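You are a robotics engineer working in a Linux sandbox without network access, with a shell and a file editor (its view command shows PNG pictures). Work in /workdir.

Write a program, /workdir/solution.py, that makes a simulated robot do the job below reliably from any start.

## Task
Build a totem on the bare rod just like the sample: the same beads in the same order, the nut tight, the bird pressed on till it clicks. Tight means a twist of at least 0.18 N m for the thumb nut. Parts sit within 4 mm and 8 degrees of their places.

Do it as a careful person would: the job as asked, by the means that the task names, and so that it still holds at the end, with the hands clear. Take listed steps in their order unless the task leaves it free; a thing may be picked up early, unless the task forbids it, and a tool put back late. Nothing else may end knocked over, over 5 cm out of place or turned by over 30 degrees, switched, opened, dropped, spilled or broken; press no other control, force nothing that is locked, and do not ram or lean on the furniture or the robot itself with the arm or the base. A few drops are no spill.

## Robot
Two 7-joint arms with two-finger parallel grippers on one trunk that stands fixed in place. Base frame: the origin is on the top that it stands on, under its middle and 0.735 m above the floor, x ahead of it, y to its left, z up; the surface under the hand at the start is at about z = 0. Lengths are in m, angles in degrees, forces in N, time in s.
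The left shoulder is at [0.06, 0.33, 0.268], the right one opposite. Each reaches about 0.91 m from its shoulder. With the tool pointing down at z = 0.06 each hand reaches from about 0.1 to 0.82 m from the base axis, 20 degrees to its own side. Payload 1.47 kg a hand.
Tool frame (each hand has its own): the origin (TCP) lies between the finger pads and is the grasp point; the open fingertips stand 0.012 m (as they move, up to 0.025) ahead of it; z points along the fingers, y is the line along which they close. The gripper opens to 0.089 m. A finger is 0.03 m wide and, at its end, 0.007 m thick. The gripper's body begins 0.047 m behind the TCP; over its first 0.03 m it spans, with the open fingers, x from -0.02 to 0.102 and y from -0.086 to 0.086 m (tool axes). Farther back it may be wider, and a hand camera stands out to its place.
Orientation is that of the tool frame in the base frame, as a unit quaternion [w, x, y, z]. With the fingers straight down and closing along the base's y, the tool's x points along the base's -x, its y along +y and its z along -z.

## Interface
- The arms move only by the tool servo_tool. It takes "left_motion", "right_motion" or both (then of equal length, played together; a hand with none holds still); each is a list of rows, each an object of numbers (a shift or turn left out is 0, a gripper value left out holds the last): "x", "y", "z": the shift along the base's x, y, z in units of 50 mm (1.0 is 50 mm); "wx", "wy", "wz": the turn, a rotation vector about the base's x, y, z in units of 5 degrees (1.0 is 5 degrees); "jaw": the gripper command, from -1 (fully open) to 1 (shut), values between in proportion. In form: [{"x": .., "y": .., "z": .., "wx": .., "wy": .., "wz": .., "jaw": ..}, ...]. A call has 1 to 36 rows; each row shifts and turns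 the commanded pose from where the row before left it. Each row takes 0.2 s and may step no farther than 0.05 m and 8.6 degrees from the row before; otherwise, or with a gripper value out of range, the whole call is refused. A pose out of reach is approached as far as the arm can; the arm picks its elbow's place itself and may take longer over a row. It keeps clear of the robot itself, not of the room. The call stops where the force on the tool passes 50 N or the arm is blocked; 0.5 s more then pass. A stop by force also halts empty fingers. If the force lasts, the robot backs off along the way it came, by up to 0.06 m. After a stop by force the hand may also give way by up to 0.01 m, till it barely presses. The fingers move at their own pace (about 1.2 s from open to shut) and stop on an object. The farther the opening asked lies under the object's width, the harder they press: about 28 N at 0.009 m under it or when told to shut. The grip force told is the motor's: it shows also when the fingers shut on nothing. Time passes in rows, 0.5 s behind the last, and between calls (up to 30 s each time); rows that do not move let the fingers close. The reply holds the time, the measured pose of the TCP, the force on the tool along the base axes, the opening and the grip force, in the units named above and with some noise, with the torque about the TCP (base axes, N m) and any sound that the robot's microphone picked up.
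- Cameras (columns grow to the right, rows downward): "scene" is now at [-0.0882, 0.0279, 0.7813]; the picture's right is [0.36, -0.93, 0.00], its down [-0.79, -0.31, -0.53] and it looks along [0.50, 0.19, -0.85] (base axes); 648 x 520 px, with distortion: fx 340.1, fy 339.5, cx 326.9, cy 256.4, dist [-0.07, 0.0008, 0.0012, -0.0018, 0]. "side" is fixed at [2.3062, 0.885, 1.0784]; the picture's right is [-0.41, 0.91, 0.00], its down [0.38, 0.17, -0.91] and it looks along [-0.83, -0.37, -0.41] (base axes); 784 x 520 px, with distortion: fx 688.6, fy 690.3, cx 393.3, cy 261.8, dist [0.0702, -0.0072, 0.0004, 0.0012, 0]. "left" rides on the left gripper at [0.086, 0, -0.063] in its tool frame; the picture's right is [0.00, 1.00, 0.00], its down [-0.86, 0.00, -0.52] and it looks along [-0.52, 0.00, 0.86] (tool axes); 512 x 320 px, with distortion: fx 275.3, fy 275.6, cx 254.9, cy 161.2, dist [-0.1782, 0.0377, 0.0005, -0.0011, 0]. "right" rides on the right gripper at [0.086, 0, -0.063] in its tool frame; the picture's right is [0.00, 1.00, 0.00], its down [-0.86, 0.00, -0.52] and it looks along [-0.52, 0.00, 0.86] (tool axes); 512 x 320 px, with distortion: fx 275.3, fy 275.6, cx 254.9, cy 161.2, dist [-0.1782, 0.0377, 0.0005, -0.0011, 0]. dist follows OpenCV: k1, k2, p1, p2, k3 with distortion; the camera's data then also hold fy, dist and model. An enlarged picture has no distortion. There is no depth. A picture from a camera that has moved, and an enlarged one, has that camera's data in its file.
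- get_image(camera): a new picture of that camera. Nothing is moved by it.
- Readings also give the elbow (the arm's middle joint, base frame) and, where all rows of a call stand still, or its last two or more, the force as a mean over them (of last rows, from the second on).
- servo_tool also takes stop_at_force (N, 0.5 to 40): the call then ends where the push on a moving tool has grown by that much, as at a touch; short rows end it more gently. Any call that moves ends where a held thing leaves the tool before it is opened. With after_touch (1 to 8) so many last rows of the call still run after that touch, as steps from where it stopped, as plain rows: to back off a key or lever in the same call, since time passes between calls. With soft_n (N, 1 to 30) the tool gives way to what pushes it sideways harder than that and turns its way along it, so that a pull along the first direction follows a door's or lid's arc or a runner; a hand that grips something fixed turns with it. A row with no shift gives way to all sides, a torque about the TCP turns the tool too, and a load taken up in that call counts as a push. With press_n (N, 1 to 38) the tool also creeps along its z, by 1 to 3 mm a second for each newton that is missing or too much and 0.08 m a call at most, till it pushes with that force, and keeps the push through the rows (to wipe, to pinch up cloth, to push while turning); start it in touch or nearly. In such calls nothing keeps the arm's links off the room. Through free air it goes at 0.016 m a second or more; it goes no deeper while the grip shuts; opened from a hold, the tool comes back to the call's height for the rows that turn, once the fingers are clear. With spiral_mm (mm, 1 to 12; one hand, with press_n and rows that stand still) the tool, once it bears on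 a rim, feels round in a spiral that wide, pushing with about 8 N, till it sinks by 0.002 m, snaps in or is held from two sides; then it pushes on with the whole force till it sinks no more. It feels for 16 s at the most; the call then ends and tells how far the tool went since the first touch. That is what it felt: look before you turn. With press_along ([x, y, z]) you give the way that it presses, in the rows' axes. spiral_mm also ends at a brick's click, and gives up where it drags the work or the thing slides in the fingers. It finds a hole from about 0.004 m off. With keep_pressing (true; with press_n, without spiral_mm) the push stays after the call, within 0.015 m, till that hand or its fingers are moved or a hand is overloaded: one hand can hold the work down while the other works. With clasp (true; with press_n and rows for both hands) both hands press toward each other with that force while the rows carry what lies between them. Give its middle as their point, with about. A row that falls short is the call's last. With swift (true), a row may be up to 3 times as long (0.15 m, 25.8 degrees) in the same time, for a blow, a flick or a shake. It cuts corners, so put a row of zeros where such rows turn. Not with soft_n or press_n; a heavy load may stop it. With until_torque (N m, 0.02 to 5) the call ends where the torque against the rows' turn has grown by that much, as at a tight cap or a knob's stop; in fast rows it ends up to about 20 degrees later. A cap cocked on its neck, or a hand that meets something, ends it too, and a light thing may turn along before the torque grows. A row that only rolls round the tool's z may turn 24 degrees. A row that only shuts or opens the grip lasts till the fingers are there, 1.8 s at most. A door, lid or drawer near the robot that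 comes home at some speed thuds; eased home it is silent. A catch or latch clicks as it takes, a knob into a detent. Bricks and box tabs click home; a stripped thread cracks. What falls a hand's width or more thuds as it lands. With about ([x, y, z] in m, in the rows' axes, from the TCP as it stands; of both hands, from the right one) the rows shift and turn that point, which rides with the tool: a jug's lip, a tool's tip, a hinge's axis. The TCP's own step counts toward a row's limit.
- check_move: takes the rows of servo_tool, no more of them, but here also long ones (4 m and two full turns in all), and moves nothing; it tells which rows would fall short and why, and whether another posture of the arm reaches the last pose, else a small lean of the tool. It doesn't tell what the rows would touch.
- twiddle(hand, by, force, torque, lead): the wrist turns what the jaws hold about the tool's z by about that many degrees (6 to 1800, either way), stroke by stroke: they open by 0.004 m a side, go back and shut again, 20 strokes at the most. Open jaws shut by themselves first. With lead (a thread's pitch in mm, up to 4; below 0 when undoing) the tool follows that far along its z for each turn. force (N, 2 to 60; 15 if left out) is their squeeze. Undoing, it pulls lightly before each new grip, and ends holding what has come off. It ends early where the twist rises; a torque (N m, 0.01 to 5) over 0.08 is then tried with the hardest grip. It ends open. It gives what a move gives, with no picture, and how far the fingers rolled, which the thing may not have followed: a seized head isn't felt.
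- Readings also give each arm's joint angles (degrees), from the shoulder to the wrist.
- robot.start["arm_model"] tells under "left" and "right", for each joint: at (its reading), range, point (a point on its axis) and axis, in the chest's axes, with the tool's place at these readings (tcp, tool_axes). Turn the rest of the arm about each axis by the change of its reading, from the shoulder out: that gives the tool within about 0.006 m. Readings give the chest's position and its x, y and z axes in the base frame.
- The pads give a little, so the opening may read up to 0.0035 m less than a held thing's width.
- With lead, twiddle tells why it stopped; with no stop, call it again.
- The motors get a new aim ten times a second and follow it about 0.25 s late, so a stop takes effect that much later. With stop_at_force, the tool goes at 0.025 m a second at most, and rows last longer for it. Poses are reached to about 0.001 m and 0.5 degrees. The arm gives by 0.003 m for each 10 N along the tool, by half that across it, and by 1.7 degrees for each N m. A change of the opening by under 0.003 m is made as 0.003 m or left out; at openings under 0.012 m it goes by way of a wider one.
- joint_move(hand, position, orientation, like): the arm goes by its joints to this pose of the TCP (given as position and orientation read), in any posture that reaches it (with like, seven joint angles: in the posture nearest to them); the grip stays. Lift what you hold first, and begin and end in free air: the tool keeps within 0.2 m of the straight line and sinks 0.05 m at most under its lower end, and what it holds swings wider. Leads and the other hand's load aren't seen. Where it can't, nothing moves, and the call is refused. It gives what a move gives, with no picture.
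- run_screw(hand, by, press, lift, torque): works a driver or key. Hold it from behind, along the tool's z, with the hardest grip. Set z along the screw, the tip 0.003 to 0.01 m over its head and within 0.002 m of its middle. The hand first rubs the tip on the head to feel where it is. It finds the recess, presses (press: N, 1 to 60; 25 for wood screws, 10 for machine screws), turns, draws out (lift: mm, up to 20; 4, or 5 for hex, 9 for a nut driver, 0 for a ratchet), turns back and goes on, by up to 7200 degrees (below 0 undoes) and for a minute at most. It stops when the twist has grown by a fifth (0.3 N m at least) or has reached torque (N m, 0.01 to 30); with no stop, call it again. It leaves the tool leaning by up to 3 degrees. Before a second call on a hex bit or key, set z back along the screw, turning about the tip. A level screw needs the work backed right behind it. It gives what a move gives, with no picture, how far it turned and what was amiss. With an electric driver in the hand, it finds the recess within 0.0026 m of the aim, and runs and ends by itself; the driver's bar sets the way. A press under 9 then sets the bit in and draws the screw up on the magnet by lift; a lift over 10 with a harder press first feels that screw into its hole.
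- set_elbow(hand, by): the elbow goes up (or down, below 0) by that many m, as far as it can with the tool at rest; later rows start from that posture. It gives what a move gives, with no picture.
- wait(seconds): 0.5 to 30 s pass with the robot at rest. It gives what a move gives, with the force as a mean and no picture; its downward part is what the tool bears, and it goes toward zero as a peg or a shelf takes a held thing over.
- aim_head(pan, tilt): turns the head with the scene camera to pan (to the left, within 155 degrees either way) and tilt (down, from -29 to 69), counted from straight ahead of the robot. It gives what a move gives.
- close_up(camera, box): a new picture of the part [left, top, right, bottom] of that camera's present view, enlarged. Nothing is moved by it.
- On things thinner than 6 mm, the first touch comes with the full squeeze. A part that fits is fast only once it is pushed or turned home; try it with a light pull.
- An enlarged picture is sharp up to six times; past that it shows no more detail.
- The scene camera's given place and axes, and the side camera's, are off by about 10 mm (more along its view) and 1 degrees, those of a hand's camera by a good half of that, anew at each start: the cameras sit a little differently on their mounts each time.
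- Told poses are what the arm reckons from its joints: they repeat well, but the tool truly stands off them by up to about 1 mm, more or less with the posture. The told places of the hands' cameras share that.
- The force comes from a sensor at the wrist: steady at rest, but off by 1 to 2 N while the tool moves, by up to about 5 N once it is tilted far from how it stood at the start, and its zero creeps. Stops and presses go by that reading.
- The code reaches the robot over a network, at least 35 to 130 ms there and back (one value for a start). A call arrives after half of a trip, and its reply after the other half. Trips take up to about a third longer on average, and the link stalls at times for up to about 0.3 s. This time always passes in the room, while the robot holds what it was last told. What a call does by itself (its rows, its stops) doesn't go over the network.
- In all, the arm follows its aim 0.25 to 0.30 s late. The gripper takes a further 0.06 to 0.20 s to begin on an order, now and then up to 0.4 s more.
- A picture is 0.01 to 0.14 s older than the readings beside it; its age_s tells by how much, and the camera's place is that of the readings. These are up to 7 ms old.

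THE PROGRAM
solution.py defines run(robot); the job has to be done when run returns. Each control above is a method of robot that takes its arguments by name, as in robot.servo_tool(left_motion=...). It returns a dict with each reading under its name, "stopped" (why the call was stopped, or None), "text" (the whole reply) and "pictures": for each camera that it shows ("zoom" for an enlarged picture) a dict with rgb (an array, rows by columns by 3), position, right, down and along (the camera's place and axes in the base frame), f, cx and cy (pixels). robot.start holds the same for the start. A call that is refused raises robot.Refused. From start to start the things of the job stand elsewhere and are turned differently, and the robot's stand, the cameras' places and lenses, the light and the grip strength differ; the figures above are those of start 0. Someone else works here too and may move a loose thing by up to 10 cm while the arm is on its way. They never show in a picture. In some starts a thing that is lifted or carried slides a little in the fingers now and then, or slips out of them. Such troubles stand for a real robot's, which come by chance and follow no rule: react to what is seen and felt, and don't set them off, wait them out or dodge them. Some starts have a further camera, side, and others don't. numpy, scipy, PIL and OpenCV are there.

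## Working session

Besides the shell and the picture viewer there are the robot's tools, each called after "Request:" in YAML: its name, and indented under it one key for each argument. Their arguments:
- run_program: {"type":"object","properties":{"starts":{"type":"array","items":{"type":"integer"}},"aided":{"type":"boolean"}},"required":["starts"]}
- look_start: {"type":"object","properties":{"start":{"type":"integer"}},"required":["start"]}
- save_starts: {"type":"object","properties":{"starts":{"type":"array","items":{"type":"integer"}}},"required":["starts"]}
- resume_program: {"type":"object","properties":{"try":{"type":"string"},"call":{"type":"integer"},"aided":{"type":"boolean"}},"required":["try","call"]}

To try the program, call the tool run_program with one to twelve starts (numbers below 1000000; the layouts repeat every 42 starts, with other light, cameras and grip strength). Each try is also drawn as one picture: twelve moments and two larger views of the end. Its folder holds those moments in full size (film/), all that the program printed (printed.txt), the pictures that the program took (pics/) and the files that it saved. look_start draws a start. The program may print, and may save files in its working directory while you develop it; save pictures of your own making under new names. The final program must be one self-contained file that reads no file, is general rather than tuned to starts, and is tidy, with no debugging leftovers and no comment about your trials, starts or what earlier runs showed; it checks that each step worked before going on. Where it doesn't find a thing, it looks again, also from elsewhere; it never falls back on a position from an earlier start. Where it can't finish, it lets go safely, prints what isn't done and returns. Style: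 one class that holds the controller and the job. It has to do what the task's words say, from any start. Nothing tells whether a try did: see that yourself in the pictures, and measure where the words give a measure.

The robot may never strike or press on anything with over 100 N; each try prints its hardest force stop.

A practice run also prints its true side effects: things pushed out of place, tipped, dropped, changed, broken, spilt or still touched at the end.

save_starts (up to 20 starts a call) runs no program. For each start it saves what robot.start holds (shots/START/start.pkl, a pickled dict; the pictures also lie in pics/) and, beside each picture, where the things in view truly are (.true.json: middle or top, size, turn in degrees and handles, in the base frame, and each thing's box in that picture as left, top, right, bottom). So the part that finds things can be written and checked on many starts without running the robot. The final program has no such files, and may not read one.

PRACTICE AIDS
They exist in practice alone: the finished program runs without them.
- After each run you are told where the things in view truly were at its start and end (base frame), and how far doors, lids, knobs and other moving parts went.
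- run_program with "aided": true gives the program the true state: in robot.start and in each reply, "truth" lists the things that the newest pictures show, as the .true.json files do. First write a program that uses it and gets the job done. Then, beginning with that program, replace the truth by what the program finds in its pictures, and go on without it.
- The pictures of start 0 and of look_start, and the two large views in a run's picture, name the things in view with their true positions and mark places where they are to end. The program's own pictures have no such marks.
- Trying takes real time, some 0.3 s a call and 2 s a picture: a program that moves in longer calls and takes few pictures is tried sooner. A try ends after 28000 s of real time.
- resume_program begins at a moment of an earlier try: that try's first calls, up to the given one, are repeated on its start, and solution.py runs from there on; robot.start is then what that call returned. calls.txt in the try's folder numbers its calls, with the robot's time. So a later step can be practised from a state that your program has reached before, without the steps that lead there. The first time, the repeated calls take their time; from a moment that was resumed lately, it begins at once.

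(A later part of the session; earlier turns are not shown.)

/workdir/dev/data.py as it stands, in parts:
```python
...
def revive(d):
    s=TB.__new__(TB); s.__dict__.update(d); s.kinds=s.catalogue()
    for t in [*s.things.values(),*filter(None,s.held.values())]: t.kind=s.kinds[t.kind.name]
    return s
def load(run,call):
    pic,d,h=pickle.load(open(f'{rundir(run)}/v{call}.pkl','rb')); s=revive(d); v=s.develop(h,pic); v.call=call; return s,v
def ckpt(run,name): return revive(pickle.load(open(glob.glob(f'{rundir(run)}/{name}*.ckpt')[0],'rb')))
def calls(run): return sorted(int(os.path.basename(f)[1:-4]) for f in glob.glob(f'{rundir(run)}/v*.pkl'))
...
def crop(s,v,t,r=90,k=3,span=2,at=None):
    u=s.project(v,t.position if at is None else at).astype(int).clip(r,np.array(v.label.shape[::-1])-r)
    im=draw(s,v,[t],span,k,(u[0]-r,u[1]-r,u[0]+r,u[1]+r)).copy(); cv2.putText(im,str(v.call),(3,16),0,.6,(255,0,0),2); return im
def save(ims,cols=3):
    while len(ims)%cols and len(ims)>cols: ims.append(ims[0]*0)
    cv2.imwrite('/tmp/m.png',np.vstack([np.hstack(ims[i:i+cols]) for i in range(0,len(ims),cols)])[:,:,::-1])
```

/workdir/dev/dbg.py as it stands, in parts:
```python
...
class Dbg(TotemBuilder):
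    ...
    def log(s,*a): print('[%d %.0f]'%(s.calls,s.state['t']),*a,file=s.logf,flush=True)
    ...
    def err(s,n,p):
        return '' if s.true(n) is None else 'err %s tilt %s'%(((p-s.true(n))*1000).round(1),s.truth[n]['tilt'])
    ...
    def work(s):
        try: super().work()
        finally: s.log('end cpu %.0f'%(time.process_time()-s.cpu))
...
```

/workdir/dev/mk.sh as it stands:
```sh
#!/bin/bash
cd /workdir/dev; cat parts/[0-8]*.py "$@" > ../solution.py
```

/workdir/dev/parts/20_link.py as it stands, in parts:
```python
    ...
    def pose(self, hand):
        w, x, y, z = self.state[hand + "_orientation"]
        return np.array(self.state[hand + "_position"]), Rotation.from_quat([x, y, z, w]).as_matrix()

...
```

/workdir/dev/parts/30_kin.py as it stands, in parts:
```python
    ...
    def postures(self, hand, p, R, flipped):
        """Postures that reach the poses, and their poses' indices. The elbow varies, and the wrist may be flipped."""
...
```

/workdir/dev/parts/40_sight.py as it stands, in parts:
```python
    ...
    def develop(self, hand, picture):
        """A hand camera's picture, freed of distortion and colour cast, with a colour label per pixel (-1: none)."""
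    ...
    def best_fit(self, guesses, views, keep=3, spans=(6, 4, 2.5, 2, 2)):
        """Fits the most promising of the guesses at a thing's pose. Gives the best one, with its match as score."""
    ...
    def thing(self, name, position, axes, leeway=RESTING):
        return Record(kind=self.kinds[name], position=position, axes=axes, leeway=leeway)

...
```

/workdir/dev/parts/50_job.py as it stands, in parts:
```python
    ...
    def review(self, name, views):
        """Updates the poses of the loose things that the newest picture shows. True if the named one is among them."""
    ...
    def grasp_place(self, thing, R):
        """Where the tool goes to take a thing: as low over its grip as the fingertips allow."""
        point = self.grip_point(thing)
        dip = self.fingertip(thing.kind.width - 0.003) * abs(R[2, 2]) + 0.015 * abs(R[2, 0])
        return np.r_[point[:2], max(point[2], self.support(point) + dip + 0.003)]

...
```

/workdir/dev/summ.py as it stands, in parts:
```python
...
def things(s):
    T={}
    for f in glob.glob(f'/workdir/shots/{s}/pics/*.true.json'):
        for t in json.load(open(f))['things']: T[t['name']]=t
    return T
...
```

View /tmp/m.png

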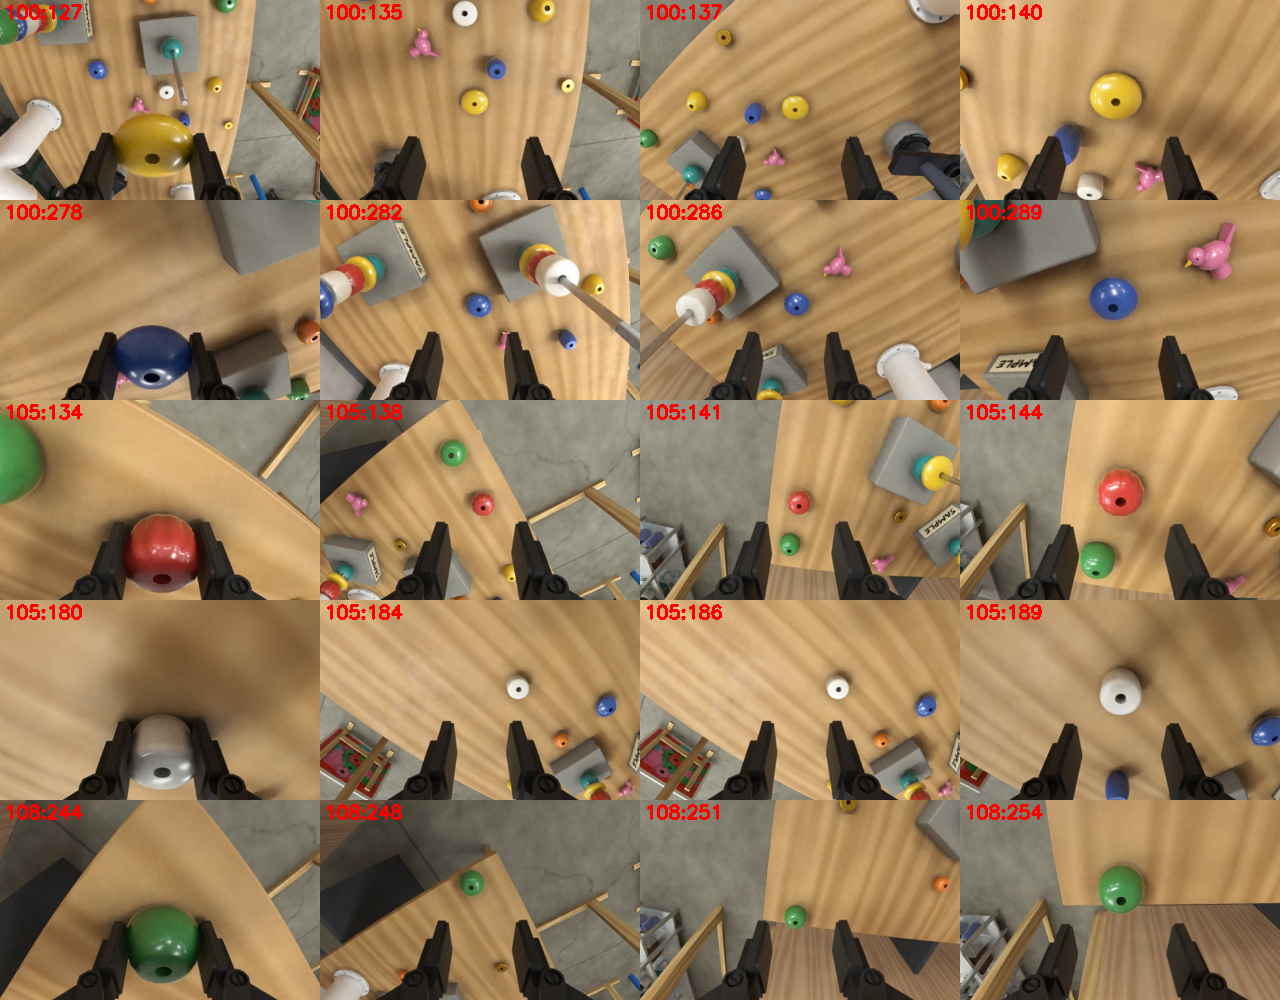

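Request:
run_program:
  starts: [112,113,114,115,116,117,118,119,120,121,122,123]
  aided: false

```text
start 112: the program ran to its end; ended at 750 s after 381 calls; force stops 0; side effects: none; picture: runs/056_start112/film.png
truly, at the start (base frame, m): totem stand middle [0.47, 0.272, 0.144], turned 50.0 degrees; ball bead middle [0.534, 0.074, 0.02], turned 56.0 degrees; saucer bead middle [0.424, 0.087, 0.009], turned 143.0 degrees; melon bead middle [0.567, 0.421, 0.018], turned -108.0 degrees; drum bead middle [0.348, 0.116, 0.015], turned -58.0 degrees; diamond bead middle [0.271, -0.072, 0.015], turned 137.0 degrees; bell bead middle [0.663, 0.161, 0.017], turned -93.0 degrees; berry bead middle [0.332, 0.197, 0.014], turned -51.0 degrees; thumb nut middle [0.632, 0.053, 0.007], turned 138.0 degrees; bird finial middle [0.583, 0.212, 0.012], turned -33.0 degrees; sample totem middle [0.342, 0.409, 0.163], turned 69.0 degrees; cone bead middle [0.495, -0.014, 0.016], turned 45.0 degrees; barrel bead middle [0.361, -0.021, 0.023], turned 45.0 degrees
truly, at the end (base frame, m): totem stand middle [0.471, 0.272, 0.144], turned 50.0 degrees; ball bead middle [0.471, 0.273, 0.065], turned 155.0 degrees; saucer bead middle [0.47, 0.272, 0.094], turned 118.0 degrees; melon bead middle [0.47, 0.271, 0.121], turned 19.0 degrees; drum bead middle [0.471, 0.273, 0.154], turned -26.0 degrees; diamond bead middle [0.472, 0.272, 0.184], turned -179.0 degrees; bell bead middle [0.47, 0.272, 0.216], turned -108.0 degrees; berry bead middle [0.47, 0.271, 0.246], turned -29.0 degrees; thumb nut middle [0.471, 0.272, 0.267], turned 88.0 degrees; bird finial middle [0.471, 0.272, 0.303], turned -152.0 degrees; sample totem middle [0.342, 0.409, 0.163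], turned 69.0 degrees

start 113: the program ran to its end; ended at 828 s after 449 calls; force stops 0; side effects: none; picture: runs/056_start113/film.png
truly, at the start (base frame, m): totem stand middle [0.421, 0.144, 0.144], turned 99.0 degrees; ball bead middle [0.366, 0.011, 0.02], turned -142.0 degrees; saucer bead middle [0.275, 0.084, 0.009], turned 178.0 degrees; melon bead middle [0.26, 0.164, 0.018], turned 114.0 degrees; drum bead middle [0.454, -0.19, 0.015], turned -166.0 degrees; diamond bead middle [0.538, 0.147, 0.015], turned 90.0 degrees; bell bead middle [0.323, 0.409, 0.017], turned -11.0 degrees; berry bead middle [0.405, 0.317, 0.014], turned -53.0 degrees; bird finial middle [0.533, 0.285, 0.012], turned -41.0 degrees; barrel bead middle [0.47, -0.06, 0.023], turned 90.0 degrees; cone bead middle [0.56, 0.04, 0.016], turned 90.0 degrees; sample totem middle [0.126, 0.167, 0.163], turned 117.0 degrees
truly, at the end (base frame, m): totem stand middle [0.421, 0.144, 0.144], turned 99.0 degrees; ball bead middle [0.421, 0.143, 0.065], turned -167.0 degrees; saucer bead middle [0.42, 0.144, 0.094], turned -161.0 degrees; melon bead middle [0.421, 0.144, 0.121], turned 162.0 degrees; drum bead middle [0.42, 0.144, 0.154], turned -42.0 degrees; diamond bead middle [0.421, 0.145, 0.184], turned 136.0 degrees; bell bead middle [0.421, 0.144, 0.216], turned -70.0 degrees; berry bead middle [0.42, 0.143, 0.246], turned -109.0 degrees; thumb nut middle [0.421, 0.144, 0.267], turned 116.0 degrees; bird finial middle [0.42, 0.143, 0.303], turned 21.0 degrees
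The bell: the lift was stopped.
The bell: it moved, or something is in the way.
The bell: it moved, or something is in the way.

start 114: the program ran to its end; ended at 727 s after 392 calls; force stops 0; side effects: none; picture: runs/056_start114/film.png
truly, at the start (base frame, m): totem stand middle [0.477, 0.156, 0.144], turned 42.0 degrees; ball bead middle [0.639, 0.199, 0.02], turned -114.0 degrees; saucer bead middle [0.668, 0.302, 0.009], turned 41.0 degrees; melon bead middle [0.466, 0.342, 0.018], turned -114.0 degrees; drum bead middle [0.332, 0.071, 0.015], turned -14.0 degrees; diamond bead middle [0.388, 0.259, 0.015], turned 163.0 degrees; bell bead middle [0.755, 0.268, 0.017], turned 163.0 degrees; berry bead middle [0.557, 0.286, 0.014], turned 40.0 degrees; thumb nut middle [0.625, 0.074, 0.007], turned 14.0 degrees; bird finial middle [0.434, 0.027, 0.012], turned -58.0 degrees; sample totem middle [0.344, 0.432, 0.163], turned 62.0 degrees; barrel bead middle [0.361, -0.021, 0.023], turned 45.0 degrees; cone bead middle [0.495, -0.014, 0.016], turned 45.0 degrees
truly, at the end (base frame, m): totem stand middle [0.477, 0.156, 0.144], turned 42.0 degrees; ball bead middle [0.477, 0.157, 0.065], turned 0.0 degrees; saucer bead middle [0.477, 0.156, 0.094], turned 50.0 degrees; melon bead middle [0.477, 0.156, 0.121], turned -129.0 degrees; drum bead middle [0.478, 0.156, 0.154], turned 5.0 degrees; diamond bead middle [0.476, 0.156, 0.184], turned 141.0 degrees; bell bead middle [0.477, 0.155, 0.216], turned 109.0 degrees; berry bead middle [0.477, 0.155, 0.246], turned 15.0 degrees; thumb nut middle [0.477, 0.156, 0.267], turned -3.0 degrees; bird finial middle [0.478, 0.156, 0.303], turned 161.0 degrees; sample totem middle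 [0.344, 0.432, 0.163], turned 62.0 degrees

start 115: the program ran to its end; ended at 721 s after 385 calls; force stops 0; side effects: none; picture: runs/056_start115/film.png
truly, at the start (base frame, m): totem stand middle [0.468, 0.266, 0.144], turned 37.0 degrees; ball bead middle [0.426, -0.125, 0.02], turned -167.0 degrees; saucer bead middle [0.599, 0.397, 0.009], turned -150.0 degrees; melon bead middle [0.683, 0.186, 0.018], turned 176.0 degrees; drum bead middle [0.344, 0.08, 0.015], turned -34.0 degrees; diamond bead middle [0.295, 0.309, 0.015], turned 169.0 degrees; bell bead middle [0.81, 0.272, 0.017], turned -41.0 degrees; berry bead middle [0.683, 0.32, 0.014], turned -106.0 degrees; thumb nut middle [0.299, -0.03, 0.007], turned -83.0 degrees; bird finial middle [0.63, 0.045, 0.012], turned 116.0 degrees; barrel bead middle [0.396, 0.014, 0.023], turned 45.0 degrees; sample totem middle [0.345, 0.452, 0.163], turned 53.0 degrees; cone bead middle [0.53, 0.021, 0.016], turned 45.0 degrees
truly, at the end (base frame, m): totem stand middle [0.467, 0.266, 0.144], turned 36.0 degrees; ball bead middle [0.467, 0.267, 0.065], turned -38.0 degrees; saucer bead middle [0.466, 0.266, 0.094], turned -129.0 degrees; melon bead middle [0.468, 0.266, 0.121], turned -99.0 degrees; drum bead middle [0.468, 0.267, 0.154], turned -48.0 degrees; diamond bead middle [0.469, 0.266, 0.184], turned 50.0 degrees; bell bead middle [0.467, 0.267, 0.216], turned 83.0 degrees; berry bead middle [0.468, 0.267, 0.246], turned -141.0 degrees; thumb nut middle [0.467, 0.266, 0.267], turned -119.0 degrees; bird finial middle [0.468, 0.266, 0.303], turned -159.0 degrees; sample totem middle [0.345, 0.452, 0.163], turned 53.0 degrees

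start 116: the program ran to its end; ended at 762 s after 396 calls; force stops 0; side effects: none; picture: runs/056_start116/film.png
truly, at the start (base frame, m): totem stand middle [0.205, 0.251, 0.144], turned -6.0 degrees; ball bead middle [0.138, 0.062, 0.02], turned -37.0 degrees; saucer bead middle [0.201, 0.529, 0.009], turned -27.0 degrees; melon bead middle [0.252, 0.396, 0.018], turned -71.0 degrees; drum bead middle [0.427, 0.056, 0.015], turned -56.0 degrees; diamond bead middle [0.427, 0.31, 0.015], turned -170.0 degrees; bell bead middle [0.443, 0.616, 0.017], turned 176.0 degrees; berry bead middle [0.383, 0.415, 0.014], turned 46.0 degrees; thumb nut middle [0.535, 0.625, 0.007], turned -50.0 degrees; bird finial middle [0.46, 0.462, 0.012], turned 45.0 degrees; sample totem middle [0.051, 0.483, 0.163], turned 98.0 degrees
truly, at the end (base frame, m): totem stand middle [0.205, 0.251, 0.144], turned -6.0 degrees; ball bead middle [0.205, 0.251, 0.065], turned -21.0 degrees; saucer bead middle [0.204, 0.25, 0.094], turned 178.0 degrees; melon bead middle [0.205, 0.25, 0.121], turned -27.0 degrees; drum bead middle [0.204, 0.251, 0.154], turned 62.0 degrees; diamond bead middle [0.205, 0.25, 0.184], turned -143.0 degrees; bell bead middle [0.205, 0.251, 0.216], turned 160.0 degrees; berry bead middle [0.204, 0.25, 0.246], turned 51.0 degrees; thumb nut middle [0.205, 0.251, 0.267], turned -155.0 degrees; bird finial middle [0.204, 0.251, 0.303], turned -39.0 degrees; sample totem middle [0.051, 0.483, 0.163], turned 98.0 degrees
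The melon: it lies elsewhere now.

start 117: the program ran to its end; ended at 723 s after 383 calls; force stops 0; side effects: none; picture: runs/056_start117/film.png
truly, at the start (base frame, m): totem stand middle [0.411, 0.187, 0.144], turned -81.0 degrees; ball bead middle [0.576, -0.044, 0.02], turned -62.0 degrees; saucer bead middle [0.436, 0.319, 0.009], turned -18.0 degrees; melon bead middle [0.311, 0.334, 0.018], turned -76.0 degrees; drum bead middle [0.497, -0.187, 0.015], turned 111.0 degrees; diamond bead middle [0.436, 0.01, 0.015], turned -69.0 degrees; bell bead middle [0.58, 0.381, 0.017], turned -115.0 degrees; berry bead middle [0.343, 0.064, 0.014], turned 93.0 degrees; thumb nut middle [0.305, 0.158, 0.007], turned -86.0 degrees; bird finial middle [0.592, 0.247, 0.012], turned 15.0 degrees; barrel bead middle [0.47, -0.06, 0.023], turned 90.0 degrees; cone bead middle [0.56, 0.04, 0.016], turned 90.0 degrees
truly, at the end (base frame, m): totem stand middle [0.411, 0.187, 0.144], turned -81.0 degrees; ball bead middle [0.411, 0.188, 0.065], turned 68.0 degrees; saucer bead middle [0.412, 0.186, 0.094], turned -57.0 degrees; melon bead middle [0.412, 0.187, 0.121], turned -24.0 degrees; drum bead middle [0.412, 0.188, 0.154], turned 150.0 degrees; diamond bead middle [0.412, 0.187, 0.184], turned -6.0 degrees; bell bead middle [0.411, 0.187, 0.216], turned -109.0 degrees; berry bead middle [0.411, 0.187, 0.246], turned 123.0 degrees; thumb nut middle [0.411, 0.187, 0.267], turned 165.0 degrees; bird finial middle [0.41, 0.187, 0.303], turned -19.0 degrees

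start 118: the program ran to its end; ended at 728 s after 372 calls; force stops 0; side effects: none; picture: runs/056_start118/film.png
truly, at the start (base frame, m): totem stand middle [0.416, 0.178, 0.144], turned -144.0 degrees; ball bead middle [0.407, -0.112, 0.02], turned -41.0 degrees; saucer bead middle [0.514, 0.297, 0.009], turned -76.0 degrees; melon bead middle [0.649, 0.139, 0.018], turned 106.0 degrees; drum bead middle [0.453, 0.038, 0.015], turned 65.0 degrees; diamond bead middle [0.3, 0.094, 0.015], turned -32.0 degrees; bell bead middle [0.55, 0.091, 0.017], turned -4.0 degrees; berry bead middle [0.583, 0.228, 0.014], turned -88.0 degrees; thumb nut middle [0.479, -0.096, 0.007], turned 7.0 degrees; bird finial middle [0.601, 0.009, 0.012], turned -123.0 degrees; barrel bead middle [0.361, -0.021, 0.023], turned 45.0 degrees; sample totem middle [0.297, 0.402, 0.163], turned 33.0 degrees; cone bead middle [0.495, -0.014, 0.016], turned 45.0 degrees
truly, at the end (base frame, m): totem stand middle [0.416, 0.178, 0.144], turned -144.0 degrees; ball bead middle [0.417, 0.179, 0.065], turned 114.0 degrees; saucer bead middle [0.417, 0.178, 0.094], turned -72.0 degrees; melon bead middle [0.415, 0.177, 0.121], turned -178.0 degrees; drum bead middle [0.416, 0.177, 0.154], turned 138.0 degrees; diamond bead middle [0.417, 0.177, 0.184], turned -5.0 degrees; bell bead middle [0.417, 0.178, 0.216], turned 4.0 degrees; berry bead middle [0.417, 0.177, 0.246], turned -98.0 degrees; thumb nut middle [0.416, 0.178, 0.267], turned -27.0 degrees; bird finial middle [0.417, 0.178, 0.303], turned -179.0 degrees; sample totem middle [0.297, 0.402, 0.163], turned 33.0 degrees

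start 119: the program ran to its end; ended at 732 s after 403 calls; force stops 0; side effects: none; picture: runs/056_start119/film.png
truly, at the start (base frame, m): totem stand middle [0.41, 0.226, 0.144], turned 144.0 degrees; ball bead middle [0.241, -0.073, 0.02], turned 31.0 degrees; saucer bead middle [0.582, 0.293, 0.009], turned 16.0 degrees; melon bead middle [0.312, 0.15, 0.018], turned 147.0 degrees; drum bead middle [0.253, 0.058, 0.015], turned -76.0 degrees; diamond bead middle [0.412, 0.033, 0.015], turned 46.0 degrees; bell bead middle [0.486, 0.111, 0.017], turned -146.0 degrees; berry bead middle [0.347, 0.073, 0.014], turned -156.0 degrees; thumb nut middle [0.784, 0.192, 0.007], turned -129.0 degrees; bird finial middle [0.585, 0.063, 0.012], turned 133.0 degrees; sample totem middle [0.312, 0.4, 0.163], turned 18.0 degrees; cone bead middle [0.495, -0.014, 0.016], turned 45.0 degrees; barrel bead middle [0.361, -0.021, 0.023], turned 45.0 degrees
truly, at the end (base frame, m): totem stand middle [0.41, 0.226, 0.144], turned 144.0 degrees; ball bead middle [0.409, 0.227, 0.065], turned -138.0 degrees; saucer bead middle [0.41, 0.226, 0.094], turned 27.0 degrees; melon bead middle [0.411, 0.226, 0.121], turned 113.0 degrees; drum bead middle [0.41, 0.227, 0.154], turned -39.0 degrees; diamond bead middle [0.409, 0.226, 0.184], turned 74.0 degrees; bell bead middle [0.41, 0.225, 0.216], turned -141.0 degrees; berry bead middle [0.41, 0.226, 0.246], turned -121.0 degrees; thumb nut middle [0.41, 0.226, 0.267], turned 73.0 degrees; bird finial middle [0.411, 0.227, 0.303], turned -160.0 degrees; sample totem middle [0.312, 0.4, 0.163], turned 18.0 degrees
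The bell: it moved, or something is in the way.

start 120: the program ran to its end; ended at 769 s after 406 calls; force stops 0; side effects: none; picture: runs/056_start120/film.png
truly, at the start (base frame, m): totem stand middle [0.496, 0.134, 0.144], turned -139.0 degrees; ball bead middle [0.466, -0.094, 0.02], turned -103.0 degrees; saucer bead middle [0.619, 0.201, 0.009], turned 112.0 degrees; melon bead middle [0.57, 0.302, 0.018], turned -6.0 degrees; drum bead middle [0.34, 0.075, 0.015], turned 111.0 degrees; diamond bead middle [0.309, 0.161, 0.015], turned 154.0 degrees; bell bead middle [0.736, 0.182, 0.017], turned 57.0 degrees; berry bead middle [0.41, 0.246, 0.014], turned -179.0 degrees; thumb nut middle [0.411, 0.026, 0.007], turned -103.0 degrees; bird finial middle [0.302, -0.133, 0.012], turned 23.0 degrees; sample totem middle [0.362, 0.389, 0.163], turned 62.0 degrees; barrel bead middle [0.361, -0.021, 0.023], turned 45.0 degrees; cone bead middle [0.495, -0.014, 0.016], turned 45.0 degrees
truly, at the end (base frame, m): totem stand middle [0.496, 0.133, 0.144], turned -139.0 degrees; ball bead middle [0.495, 0.134, 0.065], turned -151.0 degrees; saucer bead middle [0.495, 0.133, 0.094], turned 123.0 degrees; melon bead middle [0.497, 0.133, 0.121], turned 72.0 degrees; drum bead middle [0.496, 0.133, 0.154], turned 94.0 degrees; diamond bead middle [0.495, 0.133, 0.184], turned 170.0 degrees; bell bead middle [0.496, 0.132, 0.216], turned 6.0 degrees; berry bead middle [0.495, 0.133, 0.246], turned -154.0 degrees; thumb nut middle [0.496, 0.133, 0.267], turned -143.0 degrees; bird finial middle [0.497, 0.133, 0.303], turned 160.0 degrees; sample totem middle [0.362, 0.389, 0.163], turned 62.0 degrees
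The berry: it moved, or something is in the way.

start 121: the program ran to its end; ended at 722 s after 383 calls; force stops 0; side effects: none; picture: runs/056_start121/film.png
truly, at the start (base frame, m): totem stand middle [0.453, 0.116, 0.144], turned 122.0 degrees; ball bead middle [0.614, 0.083, 0.02], turned 42.0 degrees; saucer bead middle [0.544, 0.277, 0.009], turned 117.0 degrees; melon bead middle [0.624, 0.222, 0.018], turned -24.0 degrees; drum bead middle [0.293, 0.184, 0.015], turned -99.0 degrees; diamond bead middle [0.168, 0.137, 0.015], turned 45.0 degrees; bell bead middle [0.712, 0.148, 0.017], turned 180.0 degrees; berry bead middle [0.625, 0.357, 0.014], turned 151.0 degrees; thumb nut middle [0.746, 0.236, 0.007], turned 45.0 degrees; bird finial middle [0.425, 0.286, 0.012], turned -26.0 degrees; sample totem middle [0.308, 0.403, 0.163], turned 21.0 degrees; cone bead middle [0.495, -0.014, 0.016], turned 45.0 degrees; barrel bead middle [0.361, -0.021, 0.023], turned 45.0 degrees
truly, at the end (base frame, m): totem stand middle [0.453, 0.116, 0.144], turned 122.0 degrees; ball bead middle [0.453, 0.117, 0.065], turned 121.0 degrees; saucer bead middle [0.453, 0.116, 0.094], turned 141.0 degrees; melon bead middle [0.452, 0.115, 0.121], turned 23.0 degrees; drum bead middle [0.452, 0.115, 0.154], turned -134.0 degrees; diamond bead middle [0.453, 0.116, 0.184], turned -159.0 degrees; bell bead middle [0.452, 0.115, 0.216], turned -116.0 degrees; berry bead middle [0.452, 0.116, 0.246], turned 117.0 degrees; thumb nut middle [0.453, 0.116, 0.267], turned -29.0 degrees; bird finial middle [0.452, 0.117, 0.303], turned -22.0 degrees; sample totem middle [0.308, 0.403, 0.163], turned 21.0 degrees

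start 122: the program ran to its end; ended at 737 s after 410 calls; force stops 0; side effects: none; picture: runs/056_start122/film.png
truly, at the start (base frame, m): totem stand middle [0.387, 0.067, 0.144], turned 53.0 degrees; ball bead middle [0.254, -0.189, 0.02], turned 16.0 degrees; saucer bead middle [0.558, 0.136, 0.009], turned 12.0 degrees; melon bead middle [0.299, 0.173, 0.018], turned 148.0 degrees; drum bead middle [0.333, -0.042, 0.015], turned -69.0 degrees; diamond bead middle [0.24, 0.033, 0.015], turned 172.0 degrees; bell bead middle [0.501, -0.049, 0.017], turned -93.0 degrees; berry bead middle [0.373, 0.219, 0.014], turned -116.0 degrees; thumb nut middle [0.45, -0.152, 0.007], turned -147.0 degrees; bird finial middle [0.489, 0.286, 0.012], turned -13.0 degrees; cone bead middle [0.424, -0.085, 0.016], turned 45.0 degrees; barrel bead middle [0.29, -0.092, 0.023], turned 45.0 degrees; sample totem middle [0.385, 0.414, 0.163], turned 44.0 degrees
truly, at the end (base frame, m): totem stand middle [0.387, 0.067, 0.144], turned 53.0 degrees; ball bead middle [0.387, 0.067, 0.065], turned 116.0 degrees; saucer bead middle [0.386, 0.068, 0.094], turned 28.0 degrees; melon bead middle [0.386, 0.066, 0.121], turned 54.0 degrees; drum bead middle [0.386, 0.067, 0.154], turned -81.0 degrees; diamond bead middle [0.387, 0.068, 0.184], turned -175.0 degrees; bell bead middle [0.387, 0.068, 0.216], turned 0.0 degrees; berry bead middle [0.386, 0.068, 0.246], turned -172.0 degrees; thumb nut middle [0.387, 0.067, 0.267], turned -105.0 degrees; bird finial middle [0.386, 0.068, 0.303], turned -35.0 degrees; sample totem middle [0.385, 0.414, 0.163], turned 44.0 degrees

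start 123: the program ran to its end; ended at 747 s after 393 calls; force stops 0; side effects: none; picture: runs/056_start123/film.png
truly, at the start (base frame, m): totem stand middle [0.368, 0.102, 0.144], turned -46.0 degrees; ball bead middle [0.341, -0.19, 0.02], turned 157.0 degrees; saucer bead middle [0.515, 0.218, 0.009], turned -40.0 degrees; melon bead middle [0.567, 0.094, 0.018], turned -174.0 degrees; drum bead middle [0.33, 0.265, 0.015], turned 131.0 degrees; diamond bead middle [0.087, 0.079, 0.015], turned -148.0 degrees; bell bead middle [0.675, 0.13, 0.017], turned 22.0 degrees; berry bead middle [0.467, 0.023, 0.014], turned 143.0 degrees; thumb nut middle [0.244, -0.009, 0.007], turned -103.0 degrees; bird finial middle [0.568, -0.056, 0.012], turned -162.0 degrees; sample totem middle [0.433, 0.353, 0.163], turned 49.0 degrees; cone bead middle [0.424, -0.085, 0.016], turned 45.0 degrees; barrel bead middle [0.29, -0.092, 0.023], turned 45.0 degrees
truly, at the end (base frame, m): totem stand middle [0.368, 0.102, 0.144], turned -46.0 degrees; ball bead middle [0.368, 0.102, 0.065], turned 142.0 degrees; saucer bead middle [0.369, 0.102, 0.094], turned -59.0 degrees; melon bead middle [0.369, 0.102, 0.121], turned -35.0 degrees; drum bead middle [0.368, 0.102, 0.154], turned 114.0 degrees; diamond bead middle [0.369, 0.102, 0.184], turned -66.0 degrees; bell bead middle [0.368, 0.102, 0.216], turned 6.0 degrees; berry bead middle [0.368, 0.101, 0.246], turned 134.0 degrees; thumb nut middle [0.368, 0.102, 0.267], turned -95.0 degrees; bird finial middle [0.369, 0.102, 0.303], turned -179.0 degrees
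The melon: it moved, or something is in the way.
```

```bash
cd /workdir/dev; cat > abort.py <<'EOF'
"""pictures around each grasp that was broken off, in final-build runs"""
import cv2,glob,os,sys,numpy as np
rows=[]
for d in sorted(sum((glob.glob(f'/workdir/runs/{r}_*') for r in sys.argv[1:]),[])):
    if 'it moved' not in open(d+'/printed.txt').read(): continue
    L=[l.split() for l in open(d+'/calls.txt')]; seq=''.join(l[-1][0] for l in L)
    F=[f for f in sorted(glob.glob(d+'/pics/*.png')) if not os.path.basename(f).startswith('000')]
    P=dict(zip([int(l[0]) for l in L if l[-1]=='get_image'],F))
    for i in range(len(seq)):
        if seq.startswith('jgssgsj',i):
            w=i+2; tiles=[]
            for c in [c for c in P if c>=w][:4]:
                im=cv2.resize(cv2.imread(P[c]),(320,200)); cv2.putText(im,f'{d.split("start")[1]}:{c}',(4,18),0,.6,(0,0,255),2); tiles.append(im)
            rows.append(np.hstack(tiles))
cv2.imwrite('/tmp/m.png',np.vstack(rows)); print(len(rows))
EOF
python abort.py 055 056
```

```text
7
```

View /tmp/m.png

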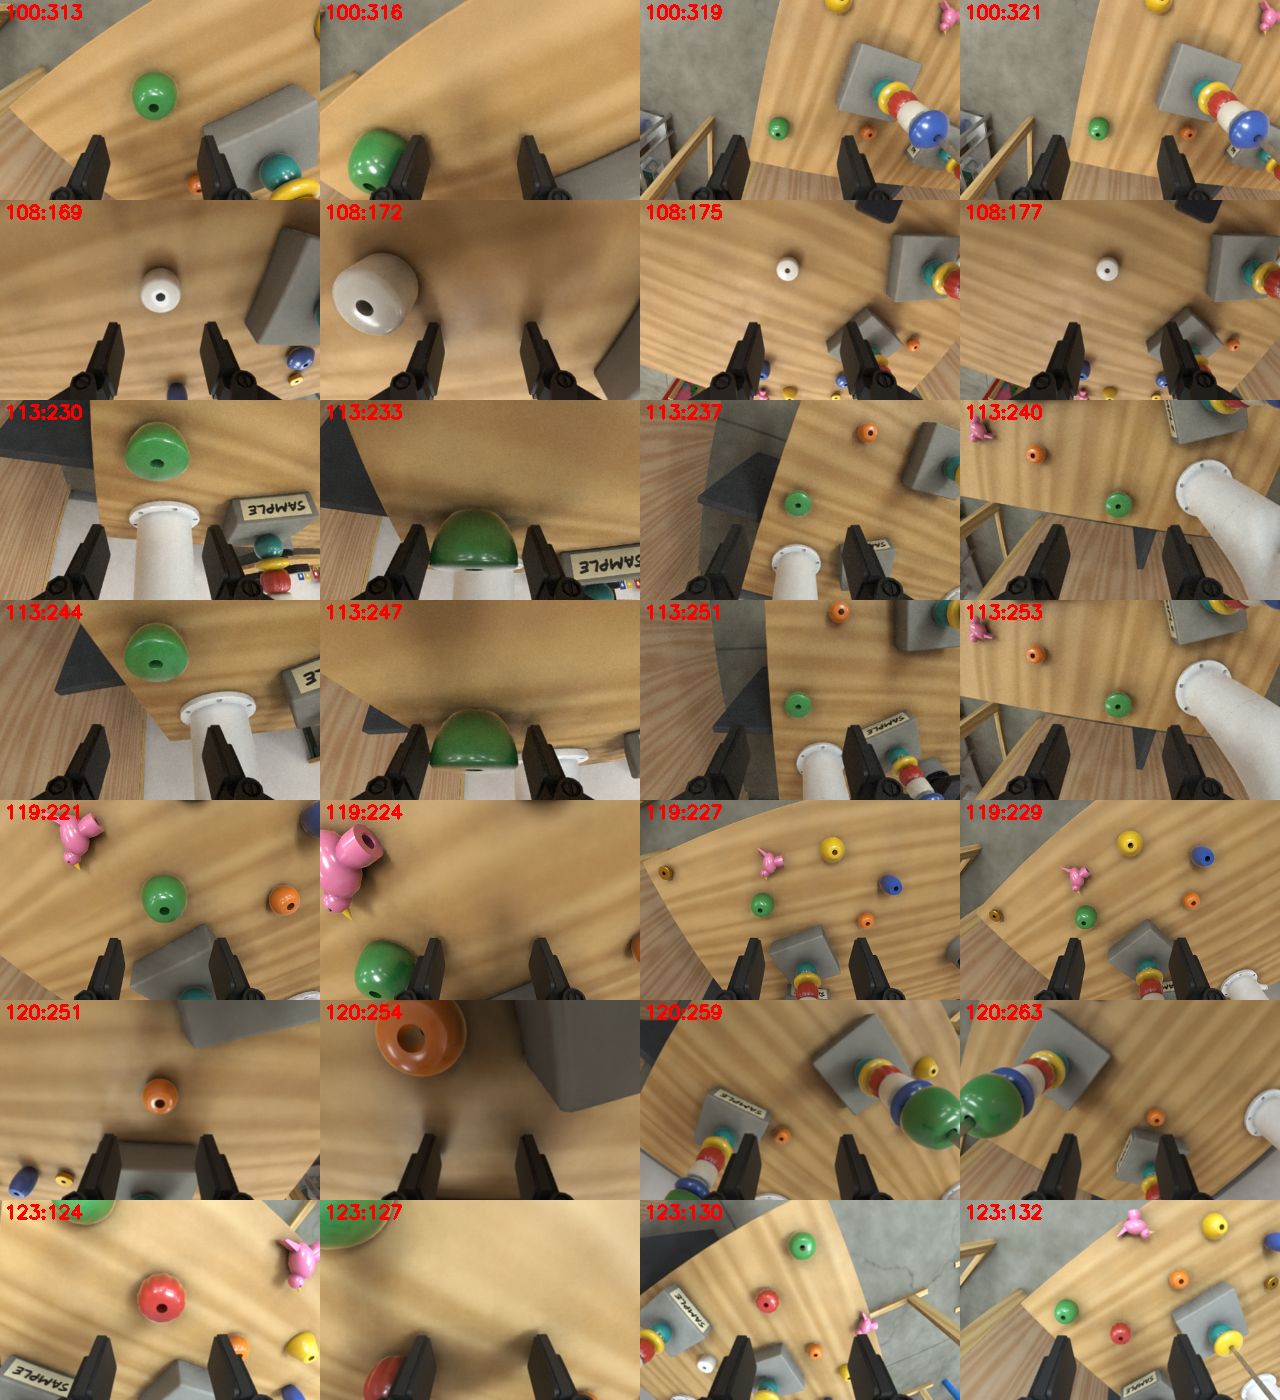

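```bash
cd /workdir/dev; cat > r_x.py <<'EOF'
class X(Dbg):
    def confirm(s,n,v,*a):
        was=s.things[n].position.copy(); r=super().confirm(n,v,*a)
        if n=='bell': s.log('  bell confirm',v[-1].call,r,'%.2f'%s.fit.score,'moved',((s.fit.position-was)*1000).round(1),'before',s.err(n,was),'after',s.err(n,s.fit.position))
        return r
    def mount(s,n):
        super().mount(n)
        if n=='bell': raise RuntimeError('enough')
def run(robot): X(robot).work()
EOF
./mk.sh dbg.py r_x.py
```

```text
(no output)
```

Request:
run_program:
  starts: [113]
  aided: true

```text
start 113: the program ran to its end; ended at 371 s after 247 calls; force stops 0; side effects: none; picture: runs/057_start113/film.png
truly, at the start (base frame, m): totem stand middle [0.421, 0.144, 0.144], turned 99.0 degrees; ball bead middle [0.366, 0.011, 0.02], turned -142.0 degrees; saucer bead middle [0.275, 0.084, 0.009], turned 178.0 degrees; melon bead middle [0.26, 0.164, 0.018], turned 114.0 degrees; drum bead middle [0.454, -0.19, 0.015], turned -166.0 degrees; diamond bead middle [0.538, 0.147, 0.015], turned 90.0 degrees; bell bead middle [0.323, 0.409, 0.017], turned -11.0 degrees; berry bead middle [0.405, 0.317, 0.014], turned -53.0 degrees; bird finial middle [0.533, 0.285, 0.012], turned -41.0 degrees; barrel bead middle [0.47, -0.06, 0.023], turned 90.0 degrees; cone bead middle [0.56, 0.04, 0.016], turned 90.0 degrees; sample totem middle [0.126, 0.167, 0.163], turned 117.0 degrees
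truly, at the end (base frame, m): totem stand middle [0.421, 0.144, 0.144], turned 99.0 degrees; ball bead middle [0.42, 0.143, 0.065], turned -158.0 degrees; saucer bead middle [0.42, 0.144, 0.094], turned -161.0 degrees; melon bead middle [0.42, 0.145, 0.121], turned 165.0 degrees; drum bead middle [0.42, 0.144, 0.154], turned -40.0 degrees; diamond bead middle [0.421, 0.144, 0.184], turned 137.0 degrees; bell bead middle [0.421, 0.143, 0.216], turned -16.0 degrees; berry bead middle [0.405, 0.317, 0.014], turned -53.0 degrees; thumb nut middle [0.285, -0.143, 0.007], turned 109.0 degrees; bird finial middle [0.533, 0.285, 0.012], turned -41.0 degrees
The ball: it moved, or something is in the way.
The totem is not finished: enough. Not done: bell, berry, nut, bird.
```

```bash
cd /workdir/dev; cp old/final_v2.py ../solution.py; sed -n '/CKPT bell/,$p' ../runs/057_start113/log.txt | grep -v on_rod | cut -c1-210
```

```text
[221 336] ==== CKPT bell cpu 49
[224 340] approach bell left tilt -0 cpu 1
[225 340]   bell confirm 225 True 0.81 moved [-1.4  0.9  0. ] before err [ 0.5 -1.5 -0. ] tilt 0 after err [-0.9 -0.7 -0. ] tilt 0
[228 344]   bell confirm 228 True 0.89 moved [0.  0.9 0. ] before err [-0.9 -0.7 -0. ] tilt 0 after err [-0.9  0.2 -0. ] tilt 0
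[233 350]   load 233 0.90 slide 0.6 turn 1.1 o 0.0522 17.5 err [-1.4  0.2 -0.4] tilt 0
[233 350] ==== CKPT thread cpu 50
[238 356]   load 238 0.91 slide 0.2 turn 0.2 o 0.0522 17.7 err [-0.7 -0.1 -0.2] tilt 0
[238 356]   tip 236 0.73 [ 0.  -0.4 -1.5] lean 0 err [-0.9 -1.  -1.6] REL(tool) [-0.8 -0.3  1.5]
[242 365]   let go, above seat 20 lean -0 F [-0.1 -0.1 -0.9]
[247 371] ASTRAY [ 48. -75. -29. 112. -40. 134.  70.] [ 25. -63. -32. 115. -32. 119.  51.]
[247 371] end cpu 51
```

```bash
cd /workdir/dev; cat > t.py <<'EOF'
from data import *
import json
from scipy.spatial.transform import Rotation
d='/workdir/runs/056_start113'
L=[l.split() for l in open(d+'/calls.txt')]
F=[f for f in sorted(glob.glob(d+'/pics/*.png')) if not os.path.basename(f).startswith('000')]
P=dict(zip([int(l[0]) for l in L if l[-1]=='get_image'],F)); print([c for c in P if 205<c<275])
s=ckpt('057_start113','221_bell')
pic0,b0,_=pickle.load(open('/workdir/runs/057_start113/v225.pkl','rb')); s0=revive(b0); p0,R0=s0.pose('left')
C0=np.transpose([pic0[k] for k in('right','down','along')]); Ct=R0.T@C0; ct=(np.array(pic0['position'])-p0)@R0
def view(c):
    pic=json.load(open(P[c][:-3]+'json')); pic['rgb']=cv2.imread(P[c])[:,:,::-1].copy()
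    for k in('f','fy','cx','cy','dist'): pic.setdefault(k,pic0[k])
    R=np.transpose([pic[k] for k in('right','down','along')])@Ct.T; R=Rotation.from_matrix(R).as_matrix(); p=np.array(pic['position'])-R@ct
    q,_=s.postures('left',p[None],R[None],True); q=q[np.argmin(np.abs(q[:,2]))]
    s.state.update({'left_position':p,'left_orientation':np.roll(Rotation.from_matrix(R).as_quat(),1),'left_joint angles':np.degrees(q),'left_opening':.067})
    v=s.develop('left',pic); v.call=c; return v
ims=[]
for a,b,pre in((230,233,[c for c in P if c<230][-2:]),(244,247,(237,240)),([c for c in P if c>253][0],[c for c in P if c>253][1],(251,253))):
    s.things.pop('bell',0); vs=[view(c) for c in pre]; s.review('bell',vs); t=s.things['bell']; print('search',t.position,t.axes[:,2],round(t.score,2))
    v=view(a); print(' review',s.review('bell',[v]),s.things['bell'].position,s.things['bell'].axes[:,2],round(s.things['bell'].score,2)); t=s.things['bell']; ims.append(crop(s,v,t,r=110,k=2))
    plan=s.grasp_place(t,s.pose('left')[1]); v=view(b); print(' plan',plan,'got',s.pose('left')[0],'tilt',np.degrees(np.arcsin(-s.pose('left')[1][2,0])))
    fit=s.best_fit([s.thing('bell',t.position,t.axes,t.leeway)],[v],spans=(14,8,4,2.5,2)); print(' near',fit.position-t.position,fit.axes[:,2],round(fit.score,2)); ims.append(crop(s,v,fit,r=110,k=2))
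save(ims[::2]+ims[1::2])
EOF
python t.py
```

```text
[210, 214, 217, 220, 224, 227, 230, 233, 237, 240, 244, 247, 251, 253, 257, 260, 263, 265, 268, 270]
search [0.2329 0.3877 0.017 ] [-0.  0. -1.] 0.62
 review True [0.2324 0.3875 0.017 ] [-0.  0. -1.] 0.71
 plan [0.2324 0.3875 0.0303] got [0.2327 0.386  0.0299] tilt 29.91307668929573
 near [0.0122 0.0028 0.    ] [-0.  0. -1.] 0.24
search [0.2331 0.3872 0.017 ] [-0.  0. -1.] 0.77
 review True [0.2329 0.3874 0.017 ] [-0.  0. -1.] 0.75
 plan [0.2329 0.3874 0.0303] got [0.2318 0.3866 0.0296] tilt 29.915378819187115
 near [ 0.0092 -0.0026 -0.    ] [-0.  0. -1.] 0.25
search [0.2332 0.3871 0.017 ] [-0.  0. -1.] 0.82
 review True [0.2326 0.3873 0.017 ] [-0.  0. -1.] 0.57
 plan [0.2326 0.3873 0.0303] got [0.2311 0.387  0.0303] tilt -30.062989550003334
 near [ 0.0002 -0.0002  0.    ] [ 0.  0. -1.] 0.69
```

View /tmp/m.png

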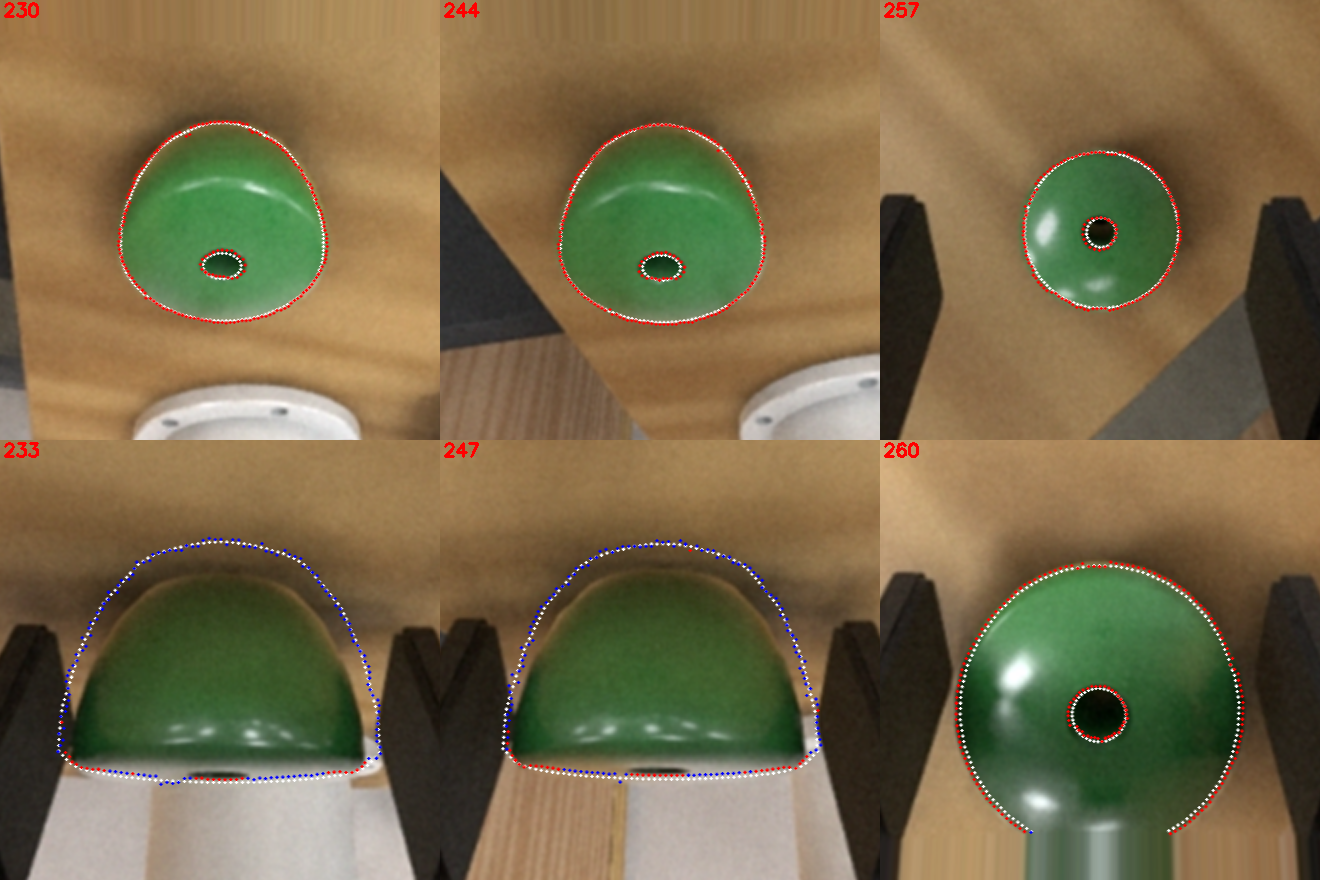

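```bash
cd /workdir; md5sum solution.py dev/old/final_v2.py; wc -l solution.py; cd dev; cat last.py; python last.py 056
```

```text
8b140253d2fa4c22010e85ac23ac78b1  solution.py
8b140253d2fa4c22010e85ac23ac78b1  dev/old/final_v2.py
1444 solution.py
"""montage of the last hand pictures of each try of a run"""
import sys,glob,cv2,numpy as np
ims=[]
for d in sorted(glob.glob(f'/workdir/runs/{sys.argv[1]}_*'),key=lambda d:int(d.split('start')[1])):
    f=sorted(glob.glob(d+'/pics/*.png'))
    im=cv2.imread(f[int(sys.argv[2]) if len(sys.argv)>2 else -1]); im=cv2.resize(im,(512,320)); cv2.putText(im,d.split('_')[-1],(4,20),0,.7,(0,0,255),2); ims.append(im)
while len(ims)%3: ims.append(ims[0]*0)
cv2.imwrite('/tmp/m.png',np.vstack([np.hstack(ims[i:i+3]) for i in range(0,len(ims),3)]))
```

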